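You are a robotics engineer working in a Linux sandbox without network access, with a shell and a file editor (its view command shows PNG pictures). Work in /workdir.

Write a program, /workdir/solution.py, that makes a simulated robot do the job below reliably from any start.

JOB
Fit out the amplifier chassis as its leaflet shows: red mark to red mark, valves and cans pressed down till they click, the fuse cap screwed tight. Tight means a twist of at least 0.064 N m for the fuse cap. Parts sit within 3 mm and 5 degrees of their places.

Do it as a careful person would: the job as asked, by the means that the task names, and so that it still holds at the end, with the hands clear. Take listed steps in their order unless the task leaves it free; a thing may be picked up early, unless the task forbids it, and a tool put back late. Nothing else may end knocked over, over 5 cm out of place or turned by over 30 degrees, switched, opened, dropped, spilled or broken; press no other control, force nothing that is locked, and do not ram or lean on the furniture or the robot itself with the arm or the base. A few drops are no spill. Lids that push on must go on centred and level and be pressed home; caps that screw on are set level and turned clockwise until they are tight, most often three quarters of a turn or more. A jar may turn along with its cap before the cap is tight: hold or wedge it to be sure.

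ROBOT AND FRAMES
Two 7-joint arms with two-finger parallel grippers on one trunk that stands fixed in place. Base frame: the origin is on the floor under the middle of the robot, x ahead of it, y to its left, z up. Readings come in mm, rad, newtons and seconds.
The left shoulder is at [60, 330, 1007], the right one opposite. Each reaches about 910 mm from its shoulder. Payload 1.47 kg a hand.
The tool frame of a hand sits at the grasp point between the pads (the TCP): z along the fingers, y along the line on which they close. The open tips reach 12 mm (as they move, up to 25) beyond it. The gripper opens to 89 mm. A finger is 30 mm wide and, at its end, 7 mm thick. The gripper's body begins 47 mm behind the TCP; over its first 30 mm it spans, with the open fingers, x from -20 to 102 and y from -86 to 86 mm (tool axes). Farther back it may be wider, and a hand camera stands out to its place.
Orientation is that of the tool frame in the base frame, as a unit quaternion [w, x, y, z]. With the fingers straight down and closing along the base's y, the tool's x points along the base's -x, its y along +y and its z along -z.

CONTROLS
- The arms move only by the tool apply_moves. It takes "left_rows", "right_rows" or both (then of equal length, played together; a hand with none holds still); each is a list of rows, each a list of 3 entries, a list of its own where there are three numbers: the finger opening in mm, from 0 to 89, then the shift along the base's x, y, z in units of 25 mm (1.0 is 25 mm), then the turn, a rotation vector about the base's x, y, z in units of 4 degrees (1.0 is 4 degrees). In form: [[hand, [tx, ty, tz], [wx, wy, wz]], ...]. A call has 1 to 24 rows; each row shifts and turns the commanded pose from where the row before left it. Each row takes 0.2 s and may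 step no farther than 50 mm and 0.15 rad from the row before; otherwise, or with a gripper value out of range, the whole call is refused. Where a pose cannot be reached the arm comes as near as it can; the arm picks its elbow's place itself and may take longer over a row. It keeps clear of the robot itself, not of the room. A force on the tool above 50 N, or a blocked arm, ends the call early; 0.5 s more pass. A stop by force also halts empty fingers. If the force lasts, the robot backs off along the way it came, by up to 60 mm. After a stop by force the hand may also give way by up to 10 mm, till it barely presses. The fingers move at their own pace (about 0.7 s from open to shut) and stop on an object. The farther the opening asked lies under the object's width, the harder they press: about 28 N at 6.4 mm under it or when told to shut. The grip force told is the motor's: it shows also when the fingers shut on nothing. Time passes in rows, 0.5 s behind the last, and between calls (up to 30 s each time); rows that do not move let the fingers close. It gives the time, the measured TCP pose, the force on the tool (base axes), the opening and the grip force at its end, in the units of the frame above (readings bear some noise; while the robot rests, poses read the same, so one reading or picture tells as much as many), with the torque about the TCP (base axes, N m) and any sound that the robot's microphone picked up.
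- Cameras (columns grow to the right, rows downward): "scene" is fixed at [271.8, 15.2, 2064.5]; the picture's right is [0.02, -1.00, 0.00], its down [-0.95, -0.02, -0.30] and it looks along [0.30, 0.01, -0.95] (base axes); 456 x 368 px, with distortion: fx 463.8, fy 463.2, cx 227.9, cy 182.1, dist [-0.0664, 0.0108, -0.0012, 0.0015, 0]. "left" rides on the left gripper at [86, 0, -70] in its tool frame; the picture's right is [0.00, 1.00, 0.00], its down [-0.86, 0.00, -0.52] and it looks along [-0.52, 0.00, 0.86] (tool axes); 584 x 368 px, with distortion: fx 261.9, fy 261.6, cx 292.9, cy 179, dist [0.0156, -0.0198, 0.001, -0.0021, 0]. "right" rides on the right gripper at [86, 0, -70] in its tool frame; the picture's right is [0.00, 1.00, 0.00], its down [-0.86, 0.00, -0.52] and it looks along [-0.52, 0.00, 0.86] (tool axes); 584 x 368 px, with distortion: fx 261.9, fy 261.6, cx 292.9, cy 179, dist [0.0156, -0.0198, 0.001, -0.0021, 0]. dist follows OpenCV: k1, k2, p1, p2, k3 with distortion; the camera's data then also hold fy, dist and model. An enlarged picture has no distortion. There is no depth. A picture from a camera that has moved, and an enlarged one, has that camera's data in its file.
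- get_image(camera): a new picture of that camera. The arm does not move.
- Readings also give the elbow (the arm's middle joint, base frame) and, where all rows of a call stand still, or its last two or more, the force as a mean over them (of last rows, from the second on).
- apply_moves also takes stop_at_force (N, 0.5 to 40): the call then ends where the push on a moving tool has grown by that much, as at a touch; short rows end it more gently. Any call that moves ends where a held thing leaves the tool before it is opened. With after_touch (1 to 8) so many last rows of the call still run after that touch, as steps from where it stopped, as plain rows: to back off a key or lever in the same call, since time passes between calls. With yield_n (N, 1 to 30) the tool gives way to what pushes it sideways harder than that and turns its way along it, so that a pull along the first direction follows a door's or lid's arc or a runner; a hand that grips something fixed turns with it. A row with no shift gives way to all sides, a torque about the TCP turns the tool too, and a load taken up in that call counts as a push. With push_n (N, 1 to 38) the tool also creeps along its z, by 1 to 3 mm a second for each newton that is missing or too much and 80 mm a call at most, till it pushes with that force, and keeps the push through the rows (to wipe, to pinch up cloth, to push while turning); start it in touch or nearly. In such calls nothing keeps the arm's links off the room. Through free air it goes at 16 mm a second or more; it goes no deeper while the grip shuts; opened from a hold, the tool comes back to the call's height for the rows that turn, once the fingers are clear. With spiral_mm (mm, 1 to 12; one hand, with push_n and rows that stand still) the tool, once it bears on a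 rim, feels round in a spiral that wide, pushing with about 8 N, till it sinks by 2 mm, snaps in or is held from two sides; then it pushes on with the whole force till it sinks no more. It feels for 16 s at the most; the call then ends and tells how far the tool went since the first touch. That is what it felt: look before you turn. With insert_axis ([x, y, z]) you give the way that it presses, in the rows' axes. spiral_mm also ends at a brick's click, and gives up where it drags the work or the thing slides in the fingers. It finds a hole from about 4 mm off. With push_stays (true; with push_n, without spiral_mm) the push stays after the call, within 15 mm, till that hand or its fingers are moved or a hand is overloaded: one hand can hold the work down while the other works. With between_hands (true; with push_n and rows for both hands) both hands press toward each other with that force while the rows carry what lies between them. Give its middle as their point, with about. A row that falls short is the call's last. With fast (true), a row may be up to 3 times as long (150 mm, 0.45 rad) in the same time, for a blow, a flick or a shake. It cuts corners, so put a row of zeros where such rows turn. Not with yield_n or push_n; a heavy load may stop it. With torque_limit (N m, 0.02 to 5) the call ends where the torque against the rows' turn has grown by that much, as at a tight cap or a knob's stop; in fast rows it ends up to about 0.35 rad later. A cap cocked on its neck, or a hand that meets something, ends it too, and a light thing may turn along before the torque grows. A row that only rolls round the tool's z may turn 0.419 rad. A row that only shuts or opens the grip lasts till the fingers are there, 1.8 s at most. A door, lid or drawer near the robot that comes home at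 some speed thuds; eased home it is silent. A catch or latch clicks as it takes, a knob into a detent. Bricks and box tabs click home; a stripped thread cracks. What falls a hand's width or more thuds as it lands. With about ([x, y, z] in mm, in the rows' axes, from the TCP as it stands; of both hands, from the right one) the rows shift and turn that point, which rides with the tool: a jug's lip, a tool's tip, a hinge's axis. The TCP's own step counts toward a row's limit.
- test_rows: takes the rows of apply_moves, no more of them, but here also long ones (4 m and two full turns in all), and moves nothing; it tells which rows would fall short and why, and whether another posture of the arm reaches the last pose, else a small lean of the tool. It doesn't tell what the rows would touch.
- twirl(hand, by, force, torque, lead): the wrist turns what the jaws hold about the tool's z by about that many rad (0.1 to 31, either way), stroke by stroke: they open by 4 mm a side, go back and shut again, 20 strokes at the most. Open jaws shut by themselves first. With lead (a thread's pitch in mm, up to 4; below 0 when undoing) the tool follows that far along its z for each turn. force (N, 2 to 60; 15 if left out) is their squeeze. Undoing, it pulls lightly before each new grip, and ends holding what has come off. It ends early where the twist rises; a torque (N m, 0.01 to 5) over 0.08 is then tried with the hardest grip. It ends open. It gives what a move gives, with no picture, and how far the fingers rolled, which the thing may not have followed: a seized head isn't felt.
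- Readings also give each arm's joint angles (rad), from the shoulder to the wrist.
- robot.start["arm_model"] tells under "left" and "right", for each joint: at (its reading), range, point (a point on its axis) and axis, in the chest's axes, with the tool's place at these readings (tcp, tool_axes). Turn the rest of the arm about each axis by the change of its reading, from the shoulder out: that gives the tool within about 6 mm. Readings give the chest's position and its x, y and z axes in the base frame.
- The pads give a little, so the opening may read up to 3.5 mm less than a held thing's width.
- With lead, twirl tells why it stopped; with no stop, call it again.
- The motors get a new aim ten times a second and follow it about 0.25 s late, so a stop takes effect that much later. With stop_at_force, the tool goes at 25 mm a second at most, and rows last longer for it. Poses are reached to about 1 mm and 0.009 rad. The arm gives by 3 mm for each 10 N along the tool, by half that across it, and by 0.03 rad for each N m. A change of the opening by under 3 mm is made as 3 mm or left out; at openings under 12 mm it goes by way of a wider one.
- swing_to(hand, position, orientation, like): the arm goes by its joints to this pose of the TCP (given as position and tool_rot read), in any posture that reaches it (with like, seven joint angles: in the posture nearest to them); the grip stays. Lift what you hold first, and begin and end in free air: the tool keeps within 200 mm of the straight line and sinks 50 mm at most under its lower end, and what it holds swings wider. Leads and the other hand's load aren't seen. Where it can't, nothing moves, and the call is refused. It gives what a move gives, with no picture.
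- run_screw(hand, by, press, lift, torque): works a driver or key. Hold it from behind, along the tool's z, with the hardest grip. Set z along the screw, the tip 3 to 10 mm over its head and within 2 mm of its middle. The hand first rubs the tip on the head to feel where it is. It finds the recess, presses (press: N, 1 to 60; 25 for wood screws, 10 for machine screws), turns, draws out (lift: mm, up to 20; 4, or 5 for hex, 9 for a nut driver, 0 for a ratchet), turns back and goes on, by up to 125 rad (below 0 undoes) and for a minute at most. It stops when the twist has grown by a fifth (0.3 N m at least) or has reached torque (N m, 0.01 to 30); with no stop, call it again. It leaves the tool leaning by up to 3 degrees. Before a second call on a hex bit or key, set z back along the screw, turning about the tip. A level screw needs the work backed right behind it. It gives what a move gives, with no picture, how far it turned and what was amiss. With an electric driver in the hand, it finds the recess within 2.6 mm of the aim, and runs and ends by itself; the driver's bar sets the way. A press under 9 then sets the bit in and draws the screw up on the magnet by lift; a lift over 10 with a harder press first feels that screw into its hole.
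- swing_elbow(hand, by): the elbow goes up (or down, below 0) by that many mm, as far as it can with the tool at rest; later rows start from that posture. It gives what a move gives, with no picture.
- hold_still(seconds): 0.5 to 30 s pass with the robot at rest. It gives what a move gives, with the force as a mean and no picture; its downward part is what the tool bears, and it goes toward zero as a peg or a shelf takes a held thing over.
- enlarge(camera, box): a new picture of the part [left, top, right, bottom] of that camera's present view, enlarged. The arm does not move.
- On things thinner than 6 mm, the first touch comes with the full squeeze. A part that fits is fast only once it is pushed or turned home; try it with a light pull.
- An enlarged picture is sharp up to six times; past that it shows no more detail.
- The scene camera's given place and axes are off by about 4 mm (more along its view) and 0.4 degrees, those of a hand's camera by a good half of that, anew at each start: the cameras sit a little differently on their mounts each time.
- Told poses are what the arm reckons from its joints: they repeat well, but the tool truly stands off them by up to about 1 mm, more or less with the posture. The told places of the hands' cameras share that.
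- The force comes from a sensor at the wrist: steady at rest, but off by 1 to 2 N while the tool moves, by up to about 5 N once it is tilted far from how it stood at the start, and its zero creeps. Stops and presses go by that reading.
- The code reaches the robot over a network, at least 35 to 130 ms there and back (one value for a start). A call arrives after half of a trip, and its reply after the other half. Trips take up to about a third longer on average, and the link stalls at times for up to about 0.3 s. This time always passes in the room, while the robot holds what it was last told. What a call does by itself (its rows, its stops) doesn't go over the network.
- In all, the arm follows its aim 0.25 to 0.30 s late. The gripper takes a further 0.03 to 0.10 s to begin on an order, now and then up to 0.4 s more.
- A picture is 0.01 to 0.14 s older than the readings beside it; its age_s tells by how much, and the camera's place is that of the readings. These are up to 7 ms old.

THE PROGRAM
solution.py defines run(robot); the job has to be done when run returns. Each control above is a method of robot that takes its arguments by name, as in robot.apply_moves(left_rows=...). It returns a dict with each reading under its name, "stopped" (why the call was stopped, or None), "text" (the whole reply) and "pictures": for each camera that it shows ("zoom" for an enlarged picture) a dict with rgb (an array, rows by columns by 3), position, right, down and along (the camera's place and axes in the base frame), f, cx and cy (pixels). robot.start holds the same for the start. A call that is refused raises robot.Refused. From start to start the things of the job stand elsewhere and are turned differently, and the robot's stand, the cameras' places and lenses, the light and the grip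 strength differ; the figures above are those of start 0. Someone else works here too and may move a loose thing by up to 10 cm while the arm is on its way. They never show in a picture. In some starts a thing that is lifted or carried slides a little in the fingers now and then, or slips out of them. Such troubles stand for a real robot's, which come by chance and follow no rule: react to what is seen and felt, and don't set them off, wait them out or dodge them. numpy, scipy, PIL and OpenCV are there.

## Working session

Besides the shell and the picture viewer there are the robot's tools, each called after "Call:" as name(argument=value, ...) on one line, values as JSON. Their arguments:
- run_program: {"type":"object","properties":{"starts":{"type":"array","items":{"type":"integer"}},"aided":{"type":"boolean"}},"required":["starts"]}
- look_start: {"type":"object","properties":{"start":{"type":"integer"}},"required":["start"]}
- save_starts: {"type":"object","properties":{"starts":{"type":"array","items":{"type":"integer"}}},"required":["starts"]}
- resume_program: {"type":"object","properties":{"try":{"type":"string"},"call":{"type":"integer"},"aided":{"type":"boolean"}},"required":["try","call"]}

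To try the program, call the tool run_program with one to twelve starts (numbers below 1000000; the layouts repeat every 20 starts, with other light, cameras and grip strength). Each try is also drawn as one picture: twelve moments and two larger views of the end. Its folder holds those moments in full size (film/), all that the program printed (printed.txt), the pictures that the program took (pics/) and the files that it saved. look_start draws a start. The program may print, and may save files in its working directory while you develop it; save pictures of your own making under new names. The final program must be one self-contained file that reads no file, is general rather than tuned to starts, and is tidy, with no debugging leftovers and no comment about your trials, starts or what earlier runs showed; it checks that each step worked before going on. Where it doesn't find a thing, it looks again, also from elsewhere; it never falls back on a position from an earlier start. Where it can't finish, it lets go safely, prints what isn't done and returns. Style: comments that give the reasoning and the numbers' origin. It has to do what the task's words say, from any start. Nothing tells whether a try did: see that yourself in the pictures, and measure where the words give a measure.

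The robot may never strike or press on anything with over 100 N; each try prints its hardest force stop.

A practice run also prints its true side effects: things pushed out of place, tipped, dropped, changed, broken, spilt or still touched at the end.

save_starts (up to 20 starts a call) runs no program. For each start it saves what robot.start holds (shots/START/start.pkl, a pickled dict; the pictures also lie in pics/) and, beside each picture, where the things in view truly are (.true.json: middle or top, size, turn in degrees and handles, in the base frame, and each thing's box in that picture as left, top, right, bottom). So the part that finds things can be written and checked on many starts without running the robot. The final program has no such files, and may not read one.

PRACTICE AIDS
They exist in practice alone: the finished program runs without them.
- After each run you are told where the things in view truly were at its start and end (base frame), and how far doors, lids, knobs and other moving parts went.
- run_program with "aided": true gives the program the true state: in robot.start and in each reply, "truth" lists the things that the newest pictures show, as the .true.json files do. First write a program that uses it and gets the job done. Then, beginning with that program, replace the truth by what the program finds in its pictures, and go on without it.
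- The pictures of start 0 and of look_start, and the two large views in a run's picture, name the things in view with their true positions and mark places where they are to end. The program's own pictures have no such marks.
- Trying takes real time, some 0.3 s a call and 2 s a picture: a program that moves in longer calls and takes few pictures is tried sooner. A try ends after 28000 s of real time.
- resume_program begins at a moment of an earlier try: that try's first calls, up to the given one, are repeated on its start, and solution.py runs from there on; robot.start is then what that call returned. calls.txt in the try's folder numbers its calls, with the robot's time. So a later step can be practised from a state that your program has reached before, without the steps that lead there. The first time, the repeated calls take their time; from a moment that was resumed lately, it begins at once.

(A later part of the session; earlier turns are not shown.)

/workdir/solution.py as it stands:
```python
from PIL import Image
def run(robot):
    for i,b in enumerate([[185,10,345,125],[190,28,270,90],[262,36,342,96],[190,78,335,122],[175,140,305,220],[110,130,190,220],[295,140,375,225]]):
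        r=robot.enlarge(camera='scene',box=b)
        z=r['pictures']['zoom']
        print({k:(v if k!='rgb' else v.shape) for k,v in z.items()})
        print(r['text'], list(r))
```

View /workdir/pics/m1.png

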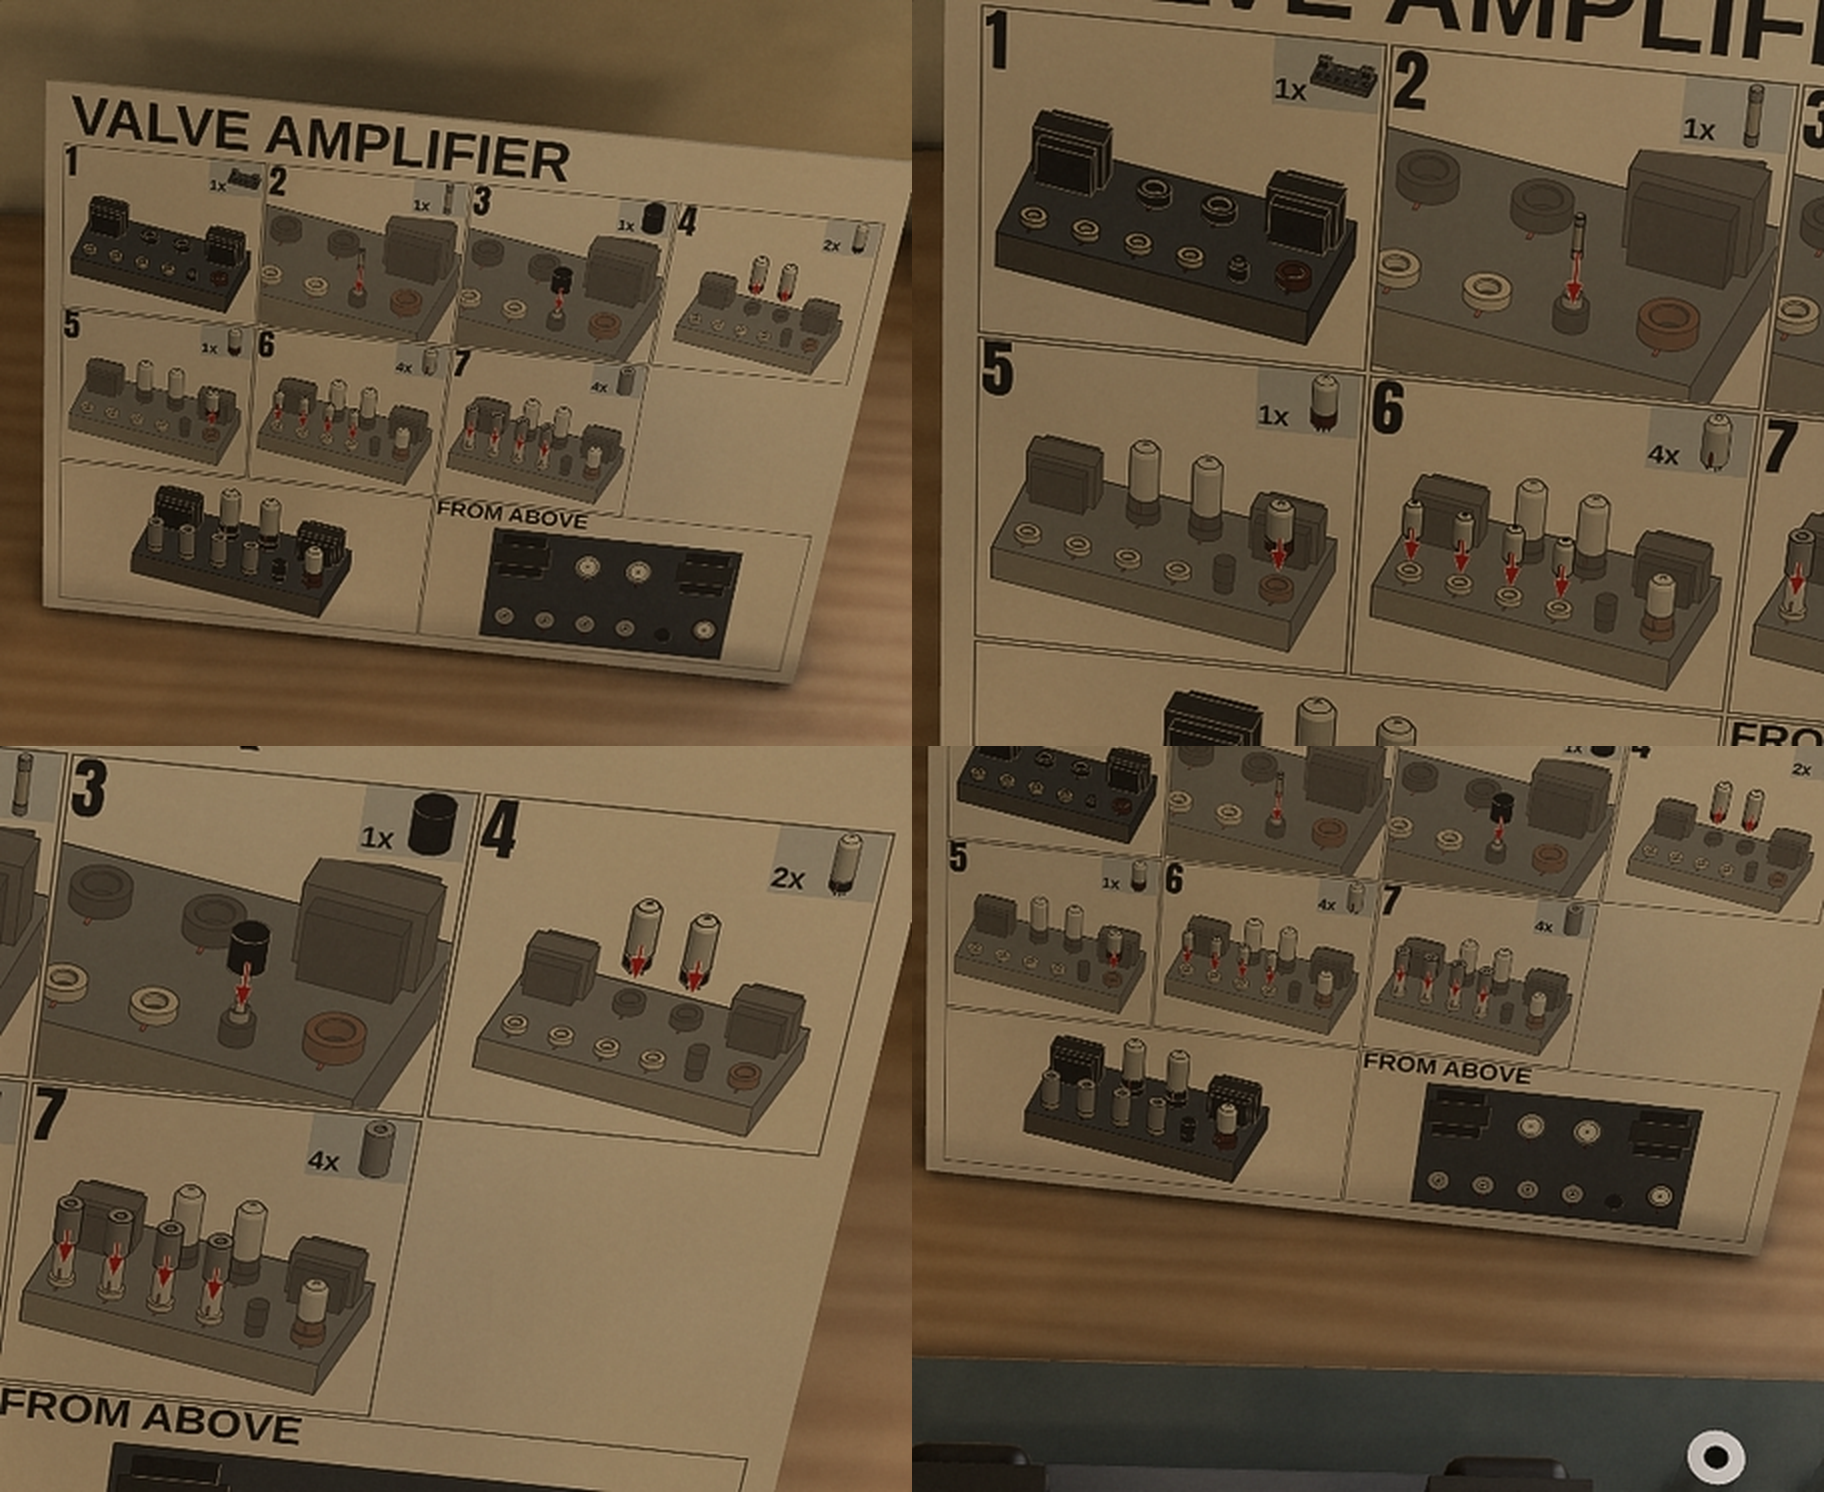

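View /workdir/pics/m2.png

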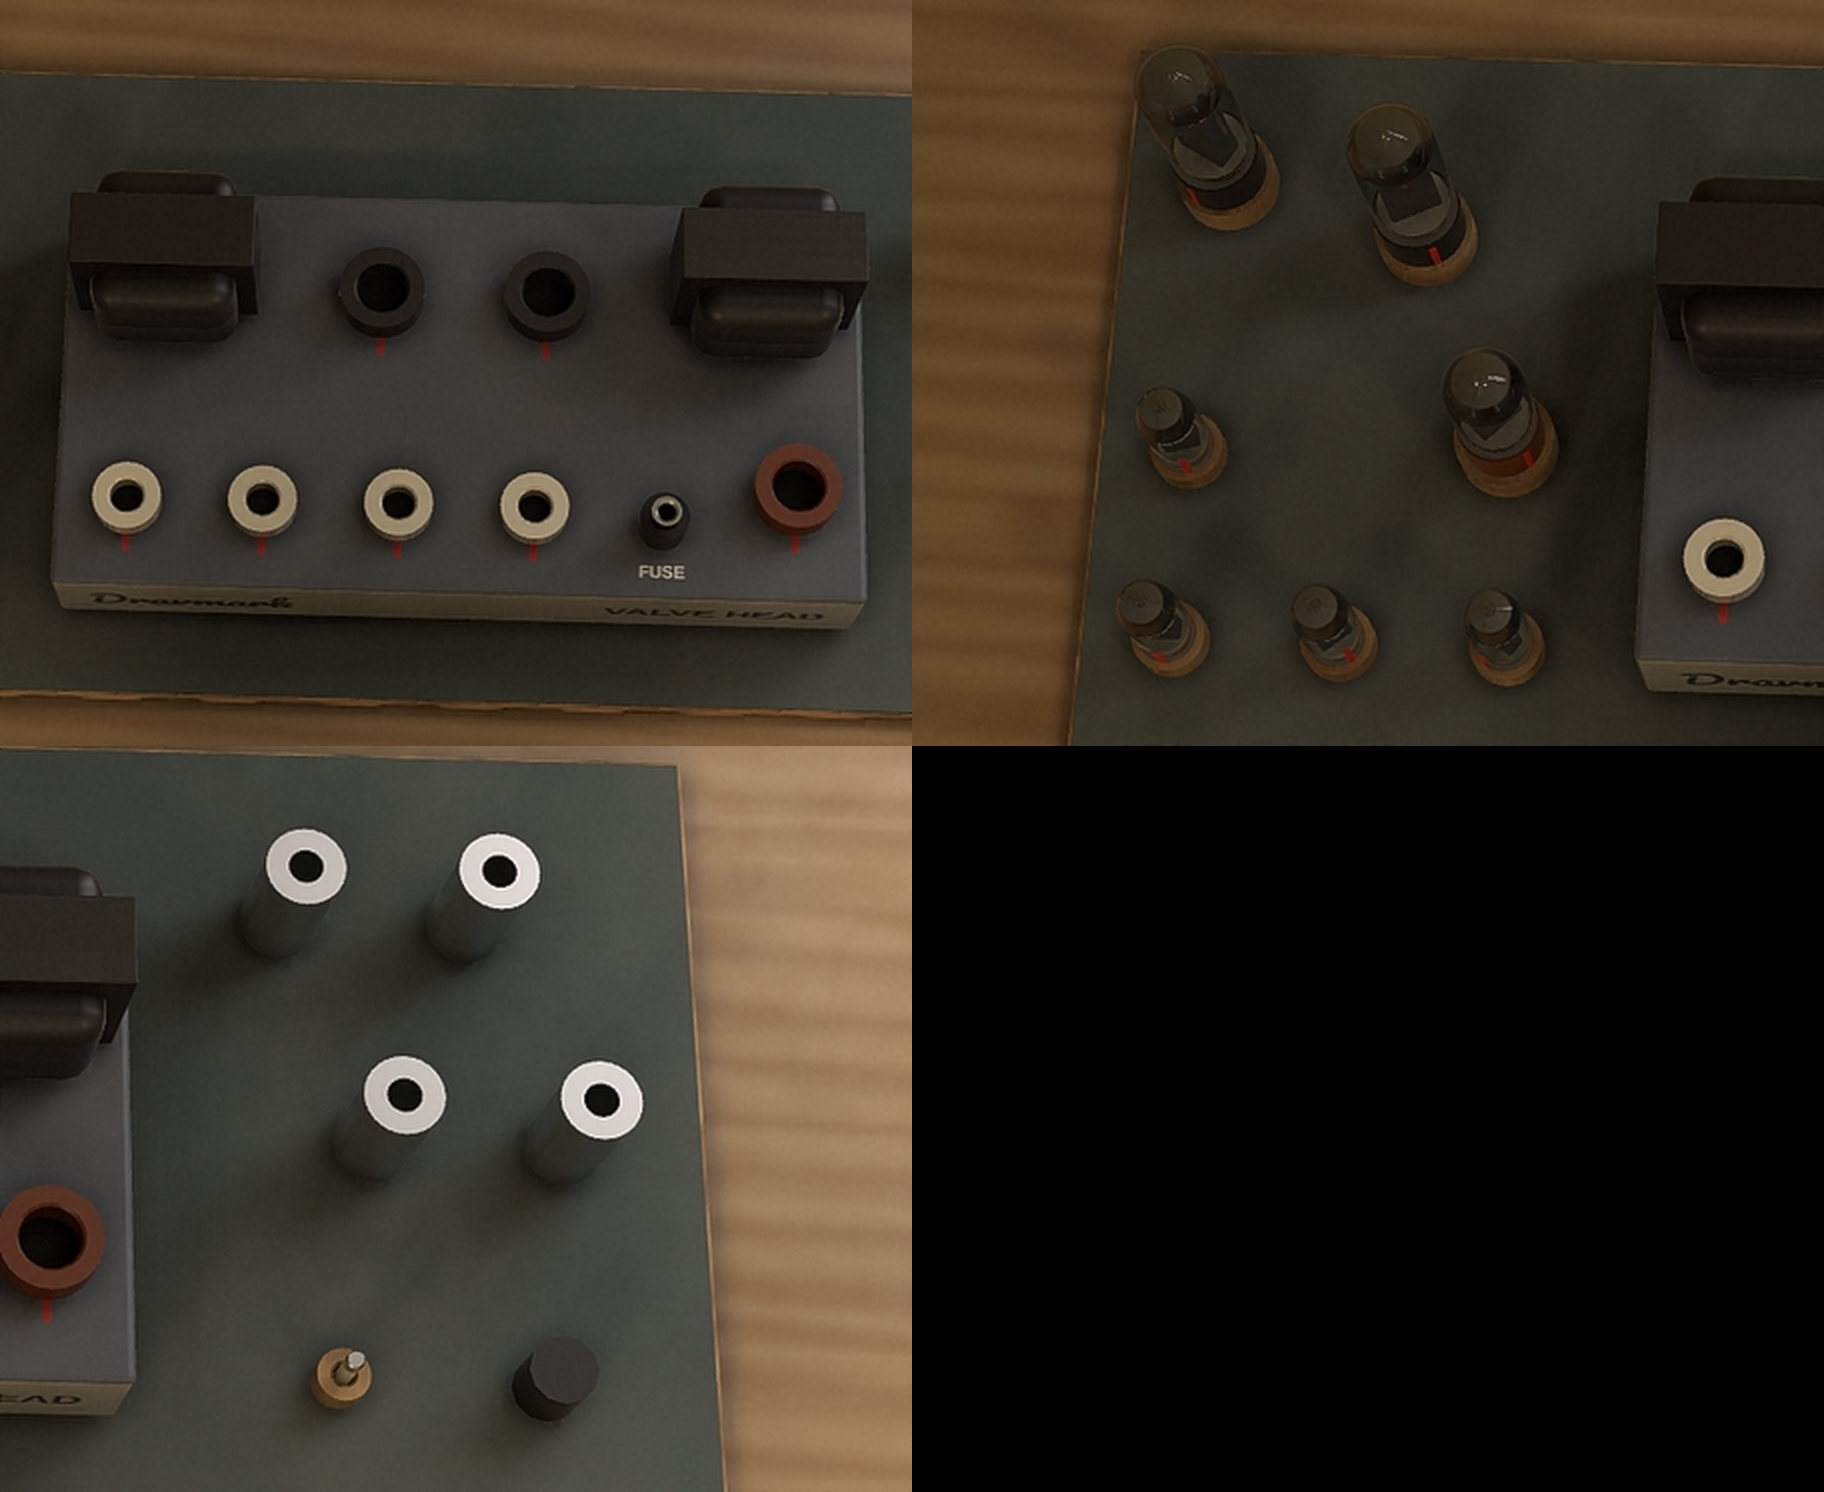

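View /workdir/runs/003_start0/film.png

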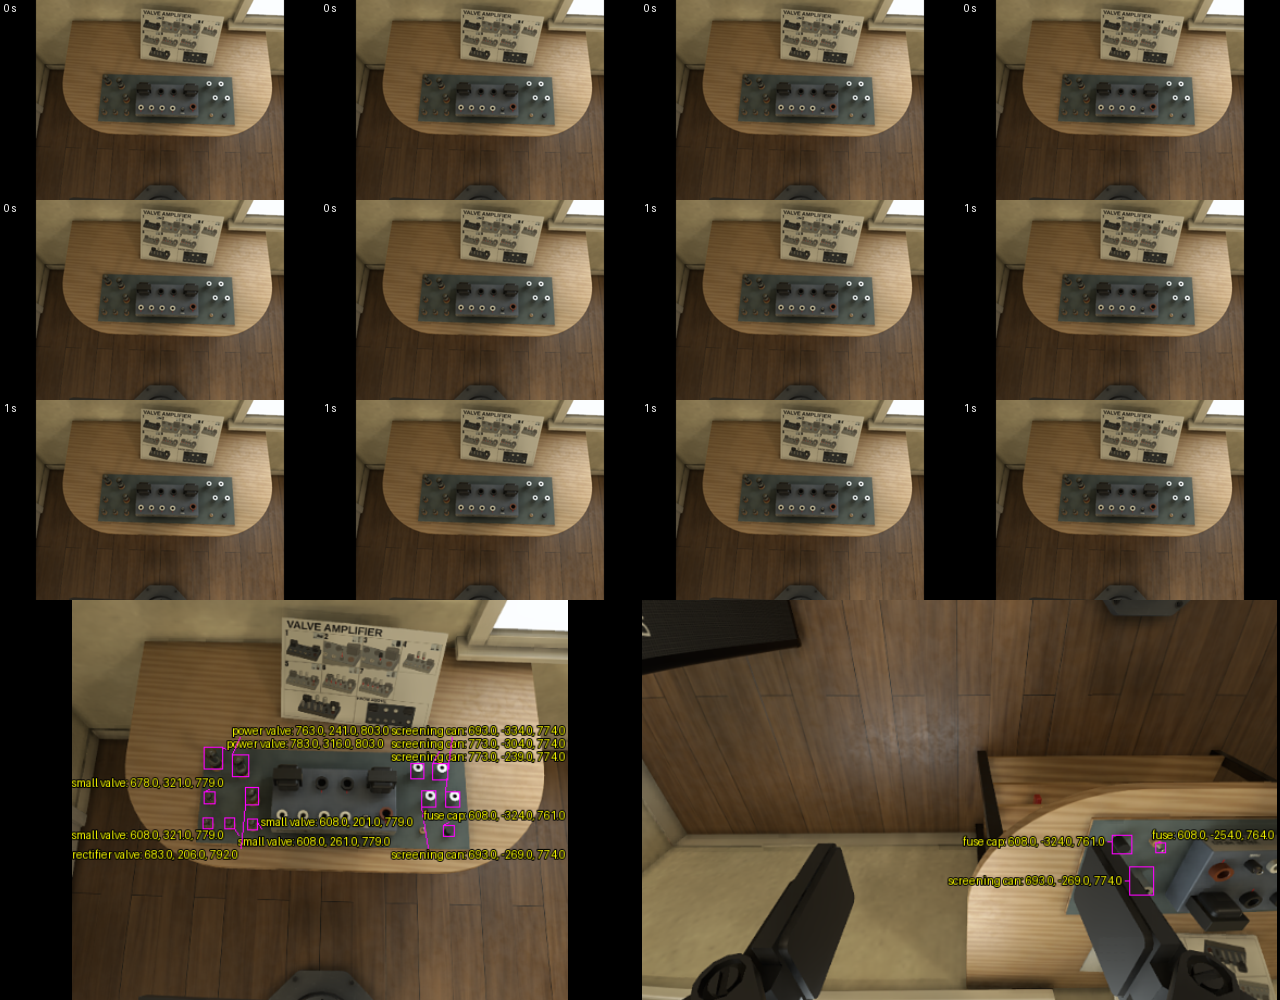

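```bash
cd /workdir; python3 -c "
import json,glob
seen={}
for f in sorted(glob.glob('shots/*/pics/*.true.json')):
    d=json.load(open(f))
    for t in d['things']:
        t=dict(t); t.pop('box',None)
        seen.setdefault(json.dumps(t),[]).append(f.split('/')[1])
    if set(d)!={'time_s','things'}: print(f,set(d))
for k,v in seen.items(): print(k,len(v))
"; head -c 3000 runs/003_start0/printed.txt; python3 -c "
import scipy,cv2,numpy;print(scipy.__version__,cv2.__version__,numpy.__version__)
import importlib
for m in ['matplotlib','skimage','sklearn','torch','mujoco','numba']:
    try: importlib.import_module(m);print(m)
    except Exception as e: print('no',m)
"
```

```text
{"name": "fuse", "centre": [608.0, -254.0, 764.0], "size": [6.0, 6.0, 32.0], "yaw": -90.0, "tilt": 0, "foot_top_z": [748.0, 780.0]} 60
{"name": "small valve", "centre": [608.0, 321.0, 779.0], "size": [21.0, 21.0, 56.0], "yaw": -90.0, "tilt": 0, "foot_top_z": [751.0, 807.0]} 60
{"name": "small valve", "centre": [608.0, 261.0, 779.0], "size": [21.0, 21.0, 56.0], "yaw": -50.0, "tilt": 0, "foot_top_z": [751.0, 807.0]} 60
{"name": "small valve", "centre": [608.0, 201.0, 779.0], "size": [21.0, 21.0, 56.0], "yaw": -125.0, "tilt": 0, "foot_top_z": [751.0, 807.0]} 60
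{"name": "small valve", "centre": [678.0, 321.0, 779.0], "size": [21.0, 21.0, 56.0], "yaw": -75.0, "tilt": 0, "foot_top_z": [751.0, 807.0]} 60
{"name": "screening can", "centre": [773.0, -239.0, 774.0], "size": [27.0, 27.0, 53.0], "yaw": -90.0, "tilt": 0, "foot_top_z": [748.0, 801.0]} 60
{"name": "screening can", "centre": [773.0, -304.0, 774.0], "size": [27.0, 27.0, 53.0], "yaw": -90.0, "tilt": 0, "foot_top_z": [748.0, 801.0]} 60
{"name": "screening can", "centre": [693.0, -269.0, 774.0], "size": [27.0, 27.0, 53.0], "yaw": -90.0, "tilt": 0, "foot_top_z": [748.0, 801.0]} 60
{"name": "screening can", "centre": [693.0, -334.0, 774.0], "size": [27.0, 27.0, 53.0], "yaw": -90.0, "tilt": 0, "foot_top_z": [748.0, 801.0]} 60
{"name": "power valve", "centre": [783.0, 316.0, 803.0], "size": [32.0, 32.0, 103.0], "yaw": -120.0, "tilt": 0, "foot_top_z": [752.0, 855.0]} 60
{"name": "power valve", "centre": [763.0, 241.0, 803.0], "size": [32.0, 32.0, 103.0], "yaw": -65.0, "tilt": 0, "foot_top_z": [752.0, 855.0]} 60
{"name": "rectifier valve", "centre": [683.0, 206.0, 792.0], "size": [30.0, 30.0, 81.0], "yaw": -45.0, "tilt": 0, "foot_top_z": [752.0, 833.0]} 60
{"name": "fuse cap", "centre": [608.0, -324.0, 761.0], "size": [23.0, 23.0, 26.0], "yaw": -90.0, "tilt": 0, "foot_top_z": [748.0, 774.0]} 60
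{"name": "amplifier chassis", "centre": [678.0, -14.0, 803.0], "size": [330.0, 170.0, 110.0], "yaw": -90.0, "tilt": 0, "foot_top_z": [748.0, 858.0]} 27
{"name": "amplifier board", "centre": [698.0, -14.0, 751.0], "size": [740.0, 280.0, 23.0], "yaw": -90.0, "tilt": 0, "foot_top_z": [740.0, 763.0]} 9
{'position': array([ 271.8,   15.2, 2064.5]), 'right': array([ 0.022 , -0.9998,  0.    ]), 'down': array([-0.9525, -0.021 , -0.3038]), 'along': array([ 0.3037,  0.0067, -0.9527]), 'f': 1307.5, 'cx': 122.3, 'cy': 512.4, 'age_s': 0.031, 'rgb': (373, 456, 3)}
2.82 times; it has an f, cx and cy of its own ['stopped', 'text', '2.82 times; it has an f, cx and cy of its own', 'truth', 'pictures']
{'position': array([ 271.8,   15.2, 2064.5]), 'right': array([ 0.022 , -0.9998,  0.    ]), 'down': array([-0.9525, -0.021 , -0.3038]), 'along': array([ 0.3037,  0.0067, -0.9527]), 'f': 2624.6, 'cx': 216.3, 'cy': 887.2, 'age_s': 0.021, 'rgb': (373, 456, 3)}
5.66 times; it has an f, cx and cy of its own ['stopped', 'text', '5.66 times; it has an f, cx and cy of its own', 'truth', 'pictures']
{'position': array([ 271.8,   15.2, 2064.5]), 'right': array([ 0.022 , -0.9998,  0.    ]), 'down': array([-0.9525, -0.021 , -0.3038]), 'along': array([ 0.3037,  0.0067, -0.9527]), 'f': 2613.7, 'cx': -192.5, 'cy': 845.2, 'age_s': 0.031, 'rgb': (373, 456, 3)}
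5.64 times; it has an f, cx and cy of its own ['stopped', 'text', '5.64 times; it has an f, cx and cy of its own', 'truth', 'pictures']
{'position': array([ 271.8,   15.2, 2064.5]), 'right': array([ 0.022 , -0.9998,  0.    ]), 'down': array([-0.9525, -0.021 , -0.3038]), 'along': array([ 0.3037,  0.0067, -0.9527]), 'f': 1451.7, 'cx': 119.0, 'cy': 444.4, 'age_s': 0.027, 'rgb': (373, 456, 3)}
3.13 times; it has an f, cx and cy of its own ['stopped', 'text', '3.13 times; it has an f, cx and cy of its own', 'truth', 'pictures']
{'position': array([ 271.8,   15.2, 2064.5]), 'right': array([ 0.022 , -0.9998,  0.    ]), 'down': array([-0.9525, -0.021 , -0.3038]), 'along': array([ 0.3037,  0.0067, -0.9527]), 'f': 1623.3, 'cx': 185.6, 'cy': 193.3, 'age_s': 0.047, 'rgb': (373, 456, 3)}
3.50 times; it has an f, cx and cy of its own ['stopped', 'text', '3.50 times; it has an f, cx and cy of its own', 'truth', 'pictures']
{'position': array([ 271.8,   15.2, 2064.5]), 'right': array([ 0.022 , -0.9998,  0.    ]), 'down': array([-0.9525, -0.021 , -0.3038]), 'along': array([ 0.3037,  0.0067, -0.9527]), 'f': 1906.4, 'cx': 549.7, 'cy': 215.2, 'age_s': 0.024, 'rgb': (373, 456, 3)}
4.11 times; it has an f, cx and cy of its own ['stopped', 'text', '4.11 times; it has an f, cx and cy of its own', 'truth', 'pictures']
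{'position': array([ 271.8,   15.2, 2064.5]), 'right': array([ 0.022 , -0.9998,  0.    ]), 'down': array([-0.9525, -0.021 , -0.3038]), 'along': array([ 0.3037,  0.0067, -0.9527]), 'f': 2018.3, 'cx': -240.4, 'cy': 184.1, 'age_s': 0.04, 'rgb': (373, 456, 3)}
4.35 times; it has an f, cx and cy of its own ['stopped', 'text', '4.35 times; it has an f, cx and cy of its own', 'truth', 'pictures']
1.16.1 4.12.0 2.3.5
no matplotlib
no skimage
no sklearn
no torch
mujoco
no numba
```

```bash
mkdir -p /workdir/dev; cd /workdir/dev; cat > kin.py <<'E'
import numpy as np, pickle
from scipy.spatial.transform import Rotation as Rot
from scipy.optimize import least_squares
S=pickle.load(open('/workdir/shots/0/start.pkl','rb'))
def fk(m,q):
    R=np.eye(3);t=np.zeros(3);pts=[]
    for a,p,ax,qq in zip(m['at'],m['point'],m['axis'],q):
        p=np.array(p);ax=np.array(ax);ax/=np.linalg.norm(ax)
        pts.append(R@p+t)
        Ri=Rot.from_rotvec(ax*(qq-a)).as_matrix()
        t=R@(p-Ri@p)+t;R=R@Ri
    return R@np.array(m['tcp'])+t+[0,0,1007], R@np.array(m['tool_axes']).T, np.array(pts)+[0,0,1007]
if __name__=='__main__':
    for h in ('left','right'):
        m=S['arm_model'][h]
        p,R,pts=fk(m,np.zeros(7));print(p.round(1),R.round(2),pts.round(1),sep='\n')
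    for i in range(20):
        s=pickle.load(open(f'/workdir/shots/{i}/start.pkl','rb'))
        print(i,s['left_joint angles'],s['right_joint angles'])
E
python3 kin.py
```

```text
[ -40.9  330.1 1889.2]
[[-1. -0.  0.]
 [ 0. -1.  0.]
 [ 0.  0.  1.]]
[[  60.   330.  1007. ]
 [  60.   330.  1007. ]
 [  60.   330.  1300. ]
 [ 112.5  330.  1300. ]
 [  35.1  330.  1642.4]
 [  35.1  330.  1642.4]
 [ -40.9  330.  1739.4]]
[ -41.  -329.9 1889.4]
[[-1.  0.  0.]
 [-0. -1. -0.]
 [ 0. -0.  1.]]
[[  60.  -330.  1007. ]
 [  60.  -330.  1007. ]
 [  60.  -330.  1300. ]
 [ 112.5 -330.  1300. ]
 [  34.9 -330.  1642.5]
 [  34.9 -330.  1642.5]
 [ -41.  -330.  1739.6]]
0 [-0.438, 0.131, -0.236, 1.693, 0.031, 1.321, 2.463] [-0.504, -0.267, -0.284, 1.902, -0.073, 1.497, 2.368]
1 [-0.438, 0.131, -0.236, 1.698, 0.031, 1.316, 2.461] [-0.604, -0.25, -0.202, 1.848, -0.051, 1.541, 2.346]
2 [0.66, -0.243, -0.003, 1.99, 0.0, 1.395, -2.487] [1.344, -0.667, -0.724, 2.03, -0.428, 1.644, -2.44]
3 [-0.4, 0.133, -0.279, 1.63, 0.037, 1.386, 2.459] [-0.394, -0.284, -0.398, 2.147, -0.115, 1.26, 2.4]
4 [-0.628, -0.267, -0.024, 2.019, -0.007, 1.389, 2.491] [1.354, -0.646, -0.747, 2.058, -0.421, 1.587, -2.431]
5 [0.913, -0.148, -0.389, 1.984, -0.058, 1.293, -2.599] [1.325, -0.696, -0.744, 2.131, -0.449, 1.564, -2.426]
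6 [-0.415, 0.161, -0.276, 1.422, 0.045, 1.566, 2.452] [1.321, -0.703, -0.745, 2.152, -0.456, 1.55, -2.424]
7 [-0.85, -0.258, 0.162, 1.904, 0.04, 1.494, 2.447] [1.398, -0.55, -0.794, 2.044, -0.386, 1.506, -2.428]
8 [0.923, -0.18, -0.408, 1.984, -0.073, 1.323, -2.604] [1.295, -0.754, -0.721, 2.162, -0.471, 1.592, -2.426]
9 [-0.426, 0.161, -0.262, 1.422, 0.04, 1.566, 2.457] [1.312, -0.731, -0.71, 2.096, -0.454, 1.637, -2.429]
10 [-0.848, -0.26, 0.162, 1.908, 0.042, 1.491, 2.445] [1.381, -0.586, -0.794, 2.105, -0.408, 1.48, -2.424]
11 [-0.44, 0.133, -0.234, 1.735, 0.031, 1.278, 2.461] [1.557, -0.791, -0.972, 2.133, -0.628, 1.534, -2.36]
12 [-0.435, 0.131, -0.239, 1.66, 0.031, 1.356, 2.461] [1.623, -0.688, -0.949, 1.892, -0.545, 1.677, -2.405]
13 [-0.44, 0.133, -0.234, 1.721, 0.031, 1.292, 2.461] [1.672, -0.644, -0.976, 1.859, -0.522, 1.667, -2.393]
14 [-0.613, 0.131, -0.047, 1.74, 0.007, 1.272, 2.48] [-0.773, -0.267, -0.061, 2.049, -0.016, 1.36, 2.313]
15 [0.733, -0.141, -0.227, 2.014, -0.033, 1.265, -2.623] [-0.482, -0.281, -0.311, 2.028, -0.086, 1.384, 2.377]
16 [-0.435, 0.131, -0.241, 1.634, 0.031, 1.382, 2.463] [1.473, -0.731, -0.819, 1.929, -0.517, 1.74, -2.436]
17 [-0.846, -0.269, 0.162, 1.991, 0.044, 1.415, 2.445] [1.094, -0.581, -0.426, 2.103, -0.23, 1.578, -2.412]
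18 [-0.59, 0.129, -0.072, 1.726, 0.009, 1.285, 2.478] [1.344, -0.654, -0.785, 2.183, -0.449, 1.466, -2.417]
19 [-0.845, -0.272, 0.164, 2.03, 0.04, 1.382, 2.443] [1.356, -0.653, -0.813, 2.227, -0.463, 1.415, -2.407]
```

```bash
cd /workdir/dev; cat > lib0.py <<'E'
import numpy as np, pickle, time
from scipy.spatial.transform import Rotation as Rot
np.set_printoptions(precision=2,suppress=True,linewidth=150)
def ori(psi,th):
    psi,th=np.radians([psi,th]);d=np.array([np.cos(psi),np.sin(psi),0]);ez=np.array([0,0,1.])
    z=np.sin(th)*d-np.cos(th)*ez;x=np.cos(th)*d+np.sin(th)*ez
    return np.column_stack([x,np.cross(z,x),z])
def quat(R):
    q=Rot.from_matrix(R).as_quat();return [float(q[3]),*map(float,q[:3])]
class Arm:
    def __init__(s,robot,h):
        s.r=robot;s.h=h;s.read(robot.start);s.gap=min(89,robot.start[h+'_finger_gap'])
    def read(s,r):
        s.last=r
        s.p=np.array(r[s.h+'_position']);q=r[s.h+'_tool_rot'];s.R=Rot.from_quat([*q[1:],q[0]]).as_matrix();s.q=np.array(r[s.h+'_joint angles'])
        s.f=np.array(r[s.h+'_wrist_force']);s.m=np.array(r[s.h+'_moment']);s.g=r[s.h+'_finger_gap']
    def rows(s,rows,**k):
        r=s.r.apply_moves(**{s.h+'_rows':rows},**k);s.read(r);return r
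    def go(s,p=None,R=None,gap=None,step=40,rest=0,**k):
        p=s.p if p is None else np.array(p,float);R=s.R if R is None else R
        if gap is not None:s.gap=gap
        d=p-s.p;w=Rot.from_matrix(R@s.R.T).as_rotvec()
        n=int(max(1,np.ceil(np.linalg.norm(d)/step),np.ceil(np.linalg.norm(w)/.14)))
        rows=[[s.gap,(d/n/25).tolist(),(np.degrees(w)/n/4).tolist()]]*n+[[s.gap,[0,0,0],[0,0,0]]]*rest
        for i in range(0,len(rows),24):
            r=s.rows(rows[i:i+24],**k)
            if r['stopped']:break
        s.log('go',p,R);return r
    def log(s,t,p=None,R=None):
        e='' if p is None else f'err {s.p-p} {np.degrees(Rot.from_matrix(s.R@R.T).as_rotvec())}'
        print(s.h,t,s.p,e,'f',s.f,'m',s.m,'g',s.g,'q',s.q,s.last['stopped'],{k:v for k,v in s.last.items() if not k.startswith(('left_','right_','chest')) and k not in('text','pictures','truth','stopped')})
    def swing(s,p,R,like=None):
        k={} if like is None else dict(like=list(map(float,like)))
        r=s.r.swing_to(hand=s.h,position=list(map(float,p)),orientation=quat(R),**k);s.read(r);s.log('swing',np.array(p),R);return r
PICS={}
def keep(name,pic,arm=None):
    PICS[name]=dict(pic)
    if arm: PICS[name].update(tcp=arm.p.copy(),R=arm.R.copy(),q=arm.q.copy())
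def dump():
    pickle.dump(PICS,open('pics.pkl','wb'))
def proj(pic,P):
    d=np.asarray(P,float)-pic['position'];z=d@pic['along']
    return np.stack([pic['cx']+pic['f']*(d@pic['right'])/z,pic['cy']+pic.get('fy',pic['f'])*(d@pic['down'])/z],-1)
E
cat > e1.py <<'E'
def run(robot):
    L=Arm(robot,'left');Rt=Arm(robot,'right')
    t=time.time()
    r=L.go([470,400,1040]);print(r['text'],list(r['pictures']),time.time()-t)
    r=L.go([500,300,1000],ori(100,0))
    r=L.go([560,270,1000],ori(0,20))
    r=robot.get_image(camera='left');print(r['text']);keep('L0',r['pictures']['left'],L)
    L.go([640,270,920],ori(0,25))
    keep('L1',robot.get_image(camera='left')['pictures']['left'],L)
    L.go([620,60,930],ori(-20,25))
    keep('L2',robot.get_image(camera='left')['pictures']['left'],L)
    keep('L2z',robot.enlarge(camera='left',box=[200,100,400,226])['pictures']['zoom'],L)
    L.go([500,330,1000],ori(0,10))
    Rt.go([450,-400,1040],ori(100,0))
    Rt.go([560,-290,1000],ori(0,20))
    keep('R0',robot.get_image(camera='right')['pictures']['right'],Rt)
    Rt.go([640,-280,900],ori(0,25))
    keep('R1',robot.get_image(camera='right')['pictures']['right'],Rt)
    Rt.go([620,-100,930],ori(20,25))
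    keep('R2',robot.get_image(camera='right')['pictures']['right'],Rt)
    print(time.time()-t)
    dump()
E
cat lib0.py e1.py > ../solution.py
```

```text
(no output)
```

Call:
run_program(starts=[0])

```text
start 0: the program ran to its end; ended at 22 s after 17 calls; force stops 0; side effects: none; picture: runs/004_start0/film.png
truly, at the start (base frame, mm): fuse middle [608.0, -254.0, 764.0], turned -90.0 degrees; small valve middle [608.0, 321.0, 779.0], turned -90.0 degrees; small valve middle [608.0, 261.0, 779.0], turned -50.0 degrees; small valve middle [608.0, 201.0, 779.0], turned -125.0 degrees; small valve middle [678.0, 321.0, 779.0], turned -75.0 degrees; screening can middle [773.0, -239.0, 774.0], turned -90.0 degrees; screening can middle [773.0, -304.0, 774.0], turned -90.0 degrees; screening can middle [693.0, -269.0, 774.0], turned -90.0 degrees; screening can middle [693.0, -334.0, 774.0], turned -90.0 degrees; power valve middle [783.0, 316.0, 803.0], turned -120.0 degrees; power valve middle [763.0, 241.0, 803.0], turned -65.0 degrees; rectifier valve middle [683.0, 206.0, 792.0], turned -45.0 degrees; fuse cap middle [608.0, -324.0, 761.0], turned -90.0 degrees
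truly, at the end (base frame, mm): fuse middle [608.0, -254.0, 764.0], turned -90.0 degrees; small valve middle [608.0, 321.0, 779.0], turned -90.0 degrees; small valve middle [608.0, 261.0, 779.0], turned -50.0 degrees; small valve middle [608.0, 201.0, 779.0], turned -125.0 degrees; small valve middle [678.0, 321.0, 779.0], turned -75.0 degrees; screening can middle [773.0, -239.0, 774.0], turned -90.0 degrees; screening can middle [773.0, -304.0, 774.0], turned -90.0 degrees; screening can middle [693.0, -269.0, 774.0], turned -90.0 degrees; screening can middle [693.0, -334.0, 774.0], turned -90.0 degrees; power valve middle [783.0, 316.0, 803.0], turned -120.0 degrees; power valve middle [763.0, 241.0, 803.0], turned -65.0 degrees; rectifier valve middle [683.0, 206.0, 792.0], turned -45.0 degrees; fuse cap middle [608.0, -324.0, 761.0], turned -90.0 degrees; amplifier chassis middle [678.0, -14.0, 803.0], turned -90.0 degrees
ock': 8.1, "left joints allow a turn about the tool's z of": [3.316, -2.967]}
taken
left go [640.8 269.5 921.1] err [ 0.8 -0.5  1.1] [ 0.05  0.18 -0.22] f [1.6 0.  0.8] m [ 0.    0.25 -0.01] g 88.8 q [ 0.11  0.18  0.    2.12 -0.11  0.41  0.2 ] None {'clock': 9.5, "left joints allow a turn about the tool's z of": [3.84, -3.665]}
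left go [620.   61.2 929.3] err [ 0.   1.2 -0.7] [ 0.12 -0.1   0.22] f [1.7 0.6 0.8] m [-0.05  0.26 -0.07] g 88.8 q [ 0.32  0.28  0.14  1.96 -0.19  0.47  0.25] None {'clock': 11.4, "left joints allow a turn about the tool's z of": [3.84, -3.665]}
left go [500.2 328.3 999.6] err [ 0.2 -1.7 -0.4] [-0.11 -0.33 -0.01] f [0.5 0.1 0.4] m [-0.02  0.08  0.01] g 88.8 q [ 0.05 -0.25 -0.04  2.26 -0.01  0.95  0.01] None {'clock': 14.8, "left joints allow a turn about the tool's z of": [3.142, -3.142]}
right go [ 443.1 -411.1 1045.1] err [ -6.9 -11.1   5.1] [ 0.1  -0.24  4.22] f [-0.3 -0.1 -0.3] m [ 0.   -0.06  0.  ] g 88.8 q [-2.66 -1.83  0.46  1.94  1.4   2.69  3.06] None {'clock': 18.4, 'right hand out of reach, approached as far as the arm can': 'row 10 (row 10: joint 7 at its end (1 is at the shoulder); short by 15.0 mm and 0.07 rad)', "right joints allow a turn about the tool's z of": [0.0, -6.283]}
right go [ 444.  -412.1 1043.9] err [-116.  -122.1   43.9] [-18.17  14.01 103.02] f [-0.6 -0.1 -0.1] m [ 0.01 -0.09  0.  ] g 88.8 q [-2.66 -1.83  0.47  1.94  1.41  2.69  3.06] None {'clock': 20.1, 'right hand out of reach, approached as far as the arm can': 'row 1 (row 1: joint 7 at its end (1 is at the shoulder); short by 12.0 mm and 0.14 rad)', "right joints allow a turn about the tool's z of": [0.0, -6.283]}
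right go [ 444.  -412.1 1044. ] err [-196.  -132.1  144. ] [-22.82  17.4  102.31] f [-0.6 -0.1 -0.2] m [ 0.01 -0.08  0.  ] g 88.8 q [-2.66 -1.83  0.46  1.94  1.41  2.69  3.07] None {'clock': 21.1, 'right hand out of reach, approached as far as the arm can': 'row 1 (row 1: joint 7 at its end (1 is at the shoulder); short by 20.0 mm and 0.14 rad)', "right joints allow a turn about the tool's z of": [0.0, -6.283]}
right go [ 444.  -412.1 1044. ] err [-176.  -312.1  114. ] [-24.26  12.54  82.73] f [-0.6 -0.1 -0.1] m [ 0.   -0.09 -0.01] g 88.8 q [-2.66 -1.83  0.46  1.94  1.41  2.69  3.07] None {'clock': 22.1, 'right hand out of reach, approached as far as the arm can': 'row 1 (row 1: joint 7 at its end (1 is at the shoulder); short by 34.0 mm and 0.14 rad)', "right joints allow a turn about the tool's z of": [0.0, -6.283]}
22.600969314575195
```

```bash
cd /workdir; ls runs/004_start0 runs/004_start0/pics; head -c 2500 runs/004_start0/printed.txt; cat > dev/mont.py <<'E'
import sys,pickle,numpy as np,cv2
from PIL import Image
def mont(ims,out,cols=2,scale=1.0,gamma=1.0,labels=None):
    ims=[cv2.resize(np.asarray(i),None,fx=scale,fy=scale,interpolation=cv2.INTER_CUBIC if scale>=1 else cv2.INTER_AREA) for i in ims]
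    h=max(i.shape[0] for i in ims);w=max(i.shape[1] for i in ims);rows=-(-len(ims)//cols)
    M=np.zeros((rows*h,cols*w,3),np.uint8)
    for k,i in enumerate(ims):
        if i.ndim==2:i=np.dstack([i]*3)
        i=(255*(i/255.)**gamma).astype(np.uint8)
        if labels: cv2.putText(i,str(labels[k]),(3,14),0,.5,(255,255,0),1)
        M[k//cols*h:k//cols*h+i.shape[0],k%cols*w:k%cols*w+i.shape[1]]=i
    Image.fromarray(M).save(out)
if __name__=='__main__':
    P=pickle.load(open(sys.argv[1],'rb'));names=sys.argv[5:] or list(P)
    mont([P[n]['rgb'] for n in names],'/workdir/pics/m.png',int(sys.argv[2]),float(sys.argv[3]),float(sys.argv[4]),names)
E
python3 dev/mont.py runs/004_start0/pics.pkl 2 1.4 0.7 L0 L1 L2 L2z
```

```text
runs/004_start0:
calls.txt
film
film.png
pics
pics.pkl
printed.txt
solution.py

runs/004_start0/pics:
000_left.json
000_left.png
000_right.json
000_right.png
000_scene.json
000_scene.png
005_left.json
005_left.png
007_left.json
007_left.png
009_left.json
009_left.png
010_zoom.json
010_zoom.png
016_right.json
016_right.png
018_right.json
018_right.png
020_right.json
020_right.png
left go [ 469.5  399.7 1040.1] err [-0.5 -0.3  0.1] [0.23 0.11 0.  ] f [-0.2  0.  -0.1] m [ 0.   -0.02  0.  ] g 88.8 q [-0.2  -0.21  0.03  2.06  0.    1.3   2.97] None {'clock': 2.0, "left joints allow a turn about the tool's z of": [6.109, 0.0]}
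clock: 2.0
left_position: [469.5, 399.7, 1040.1]
left_tool_rot: [-0.001, 0.0, 1.0, 0.002]
left_wrist_force: [-0.2, 0.0, -0.1]
left_moment: [0.0, -0.02, 0.0]
left_finger_gap: 88.8
left_finger_force: 0.1
left_joint angles: [-0.201, -0.215, 0.03, 2.059, 0.003, 1.299, 2.971]
left_elbow: [49.0, 325.9, 1303.9]
right_position: [326.2, -629.0, 1107.4]
right_tool_rot: [0.0, 0.0, 1.0, 0.0]
right_wrist_force: [-0.1, -0.4, -0.2]
right_moment: [0.04, -0.03, -0.01]
right_finger_gap: 88.8
right_finger_force: 0.1
right_joint angles: [-0.504, -0.267, -0.284, 1.902, -0.073, 1.497, 2.367]
right_elbow: [28.0, -328.9, 1302.8]
left joints allow a turn about the tool's z of: [6.109, 0.0]
chest position: [0.1, 0.2, 1006.9]
chest axes: [[1.0, 0.0, 0.0], [0.0, 1.0, 0.0], [0.0, 0.0, 1.0]] [] 1.4336168766021729
left go [ 499.4  299.9 1000.2] err [-0.6 -0.1  0.2] [ 0.16  0.01 -0.02] f [ 0.2 -0.1 -0.1] m [0.01 0.03 0.01] g 88.8 q [-0.01 -0.12  0.07  2.07  0.01  1.19  1.81] None {'clock': 4.7, "left joints allow a turn about the tool's z of": [4.887, -1.222]}
left go [560.4 270.6 999.8] err [ 0.4  0.6 -0.2] [0.28 0.3  0.4 ] f [1.1 0.  0.4] m [-0.01  0.17  0.  ] g 88.8 q [ 0.12 -0.14  0.01  2.21 -0.07  0.73  0.19] None {'clock': 8.1, "left joints allow a turn about the tool's z of": [3.316, -2.967]}
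taken
left go [640.8 269.5 921.1] err [ 0.8 -0.5  1.1] [ 0.05  0.18 -0.22] f [1.6 0.  0.8] m [ 0.    0.25 -0.01] g 88.8 q [ 0.11  0.18  0.    2.12 -0.11  0.41  0.2 ] None {'clock': 9.5, "left joints allow a turn about the tool's z of": [3.84, -3.665]}
left go [620.   61.2 929.3] err [ 0.   1.2 -0.7] [ 0.12 -0.1   0.22] f [1.7 0.6 0.8] m [-0.05  0.26 -0.07] g 88.8 q [ 0.32  0.28  0.14  1.96 -0.19  0.47  0.25] None {'clock': 11.4, "left joints allow a turn about the tool's z of": [3.84, -3.665]}
left go [500.2 328.3 999.6] err [ 0.2 -1.7 -0.4] [-0.11 -0.33 -0.01] f [0.5 0.1 0.4] m [-0.02  0.08  0.01] g 88.8 q [ 0.05 -0.25 -0.04  2.26 -0.01  0.95  0.01] None {'clock': 14.8, "left joints allow a turn about the tool's z of": [3.142, -3.142]}
right go [ 443.1 -411.1 1045.1] err [ -6.9 -11.1   5.1] [ 0.1  -0.24  4.22] f [-0.3 -0.1 -0.3] m [ 0.   -0.06  0.  ] g 88.8 q [-2.66 -1.83  0.46  1.94  1.4   2.69  3.06] None {'clock': 18.4, 'right hand out of reach, 
```

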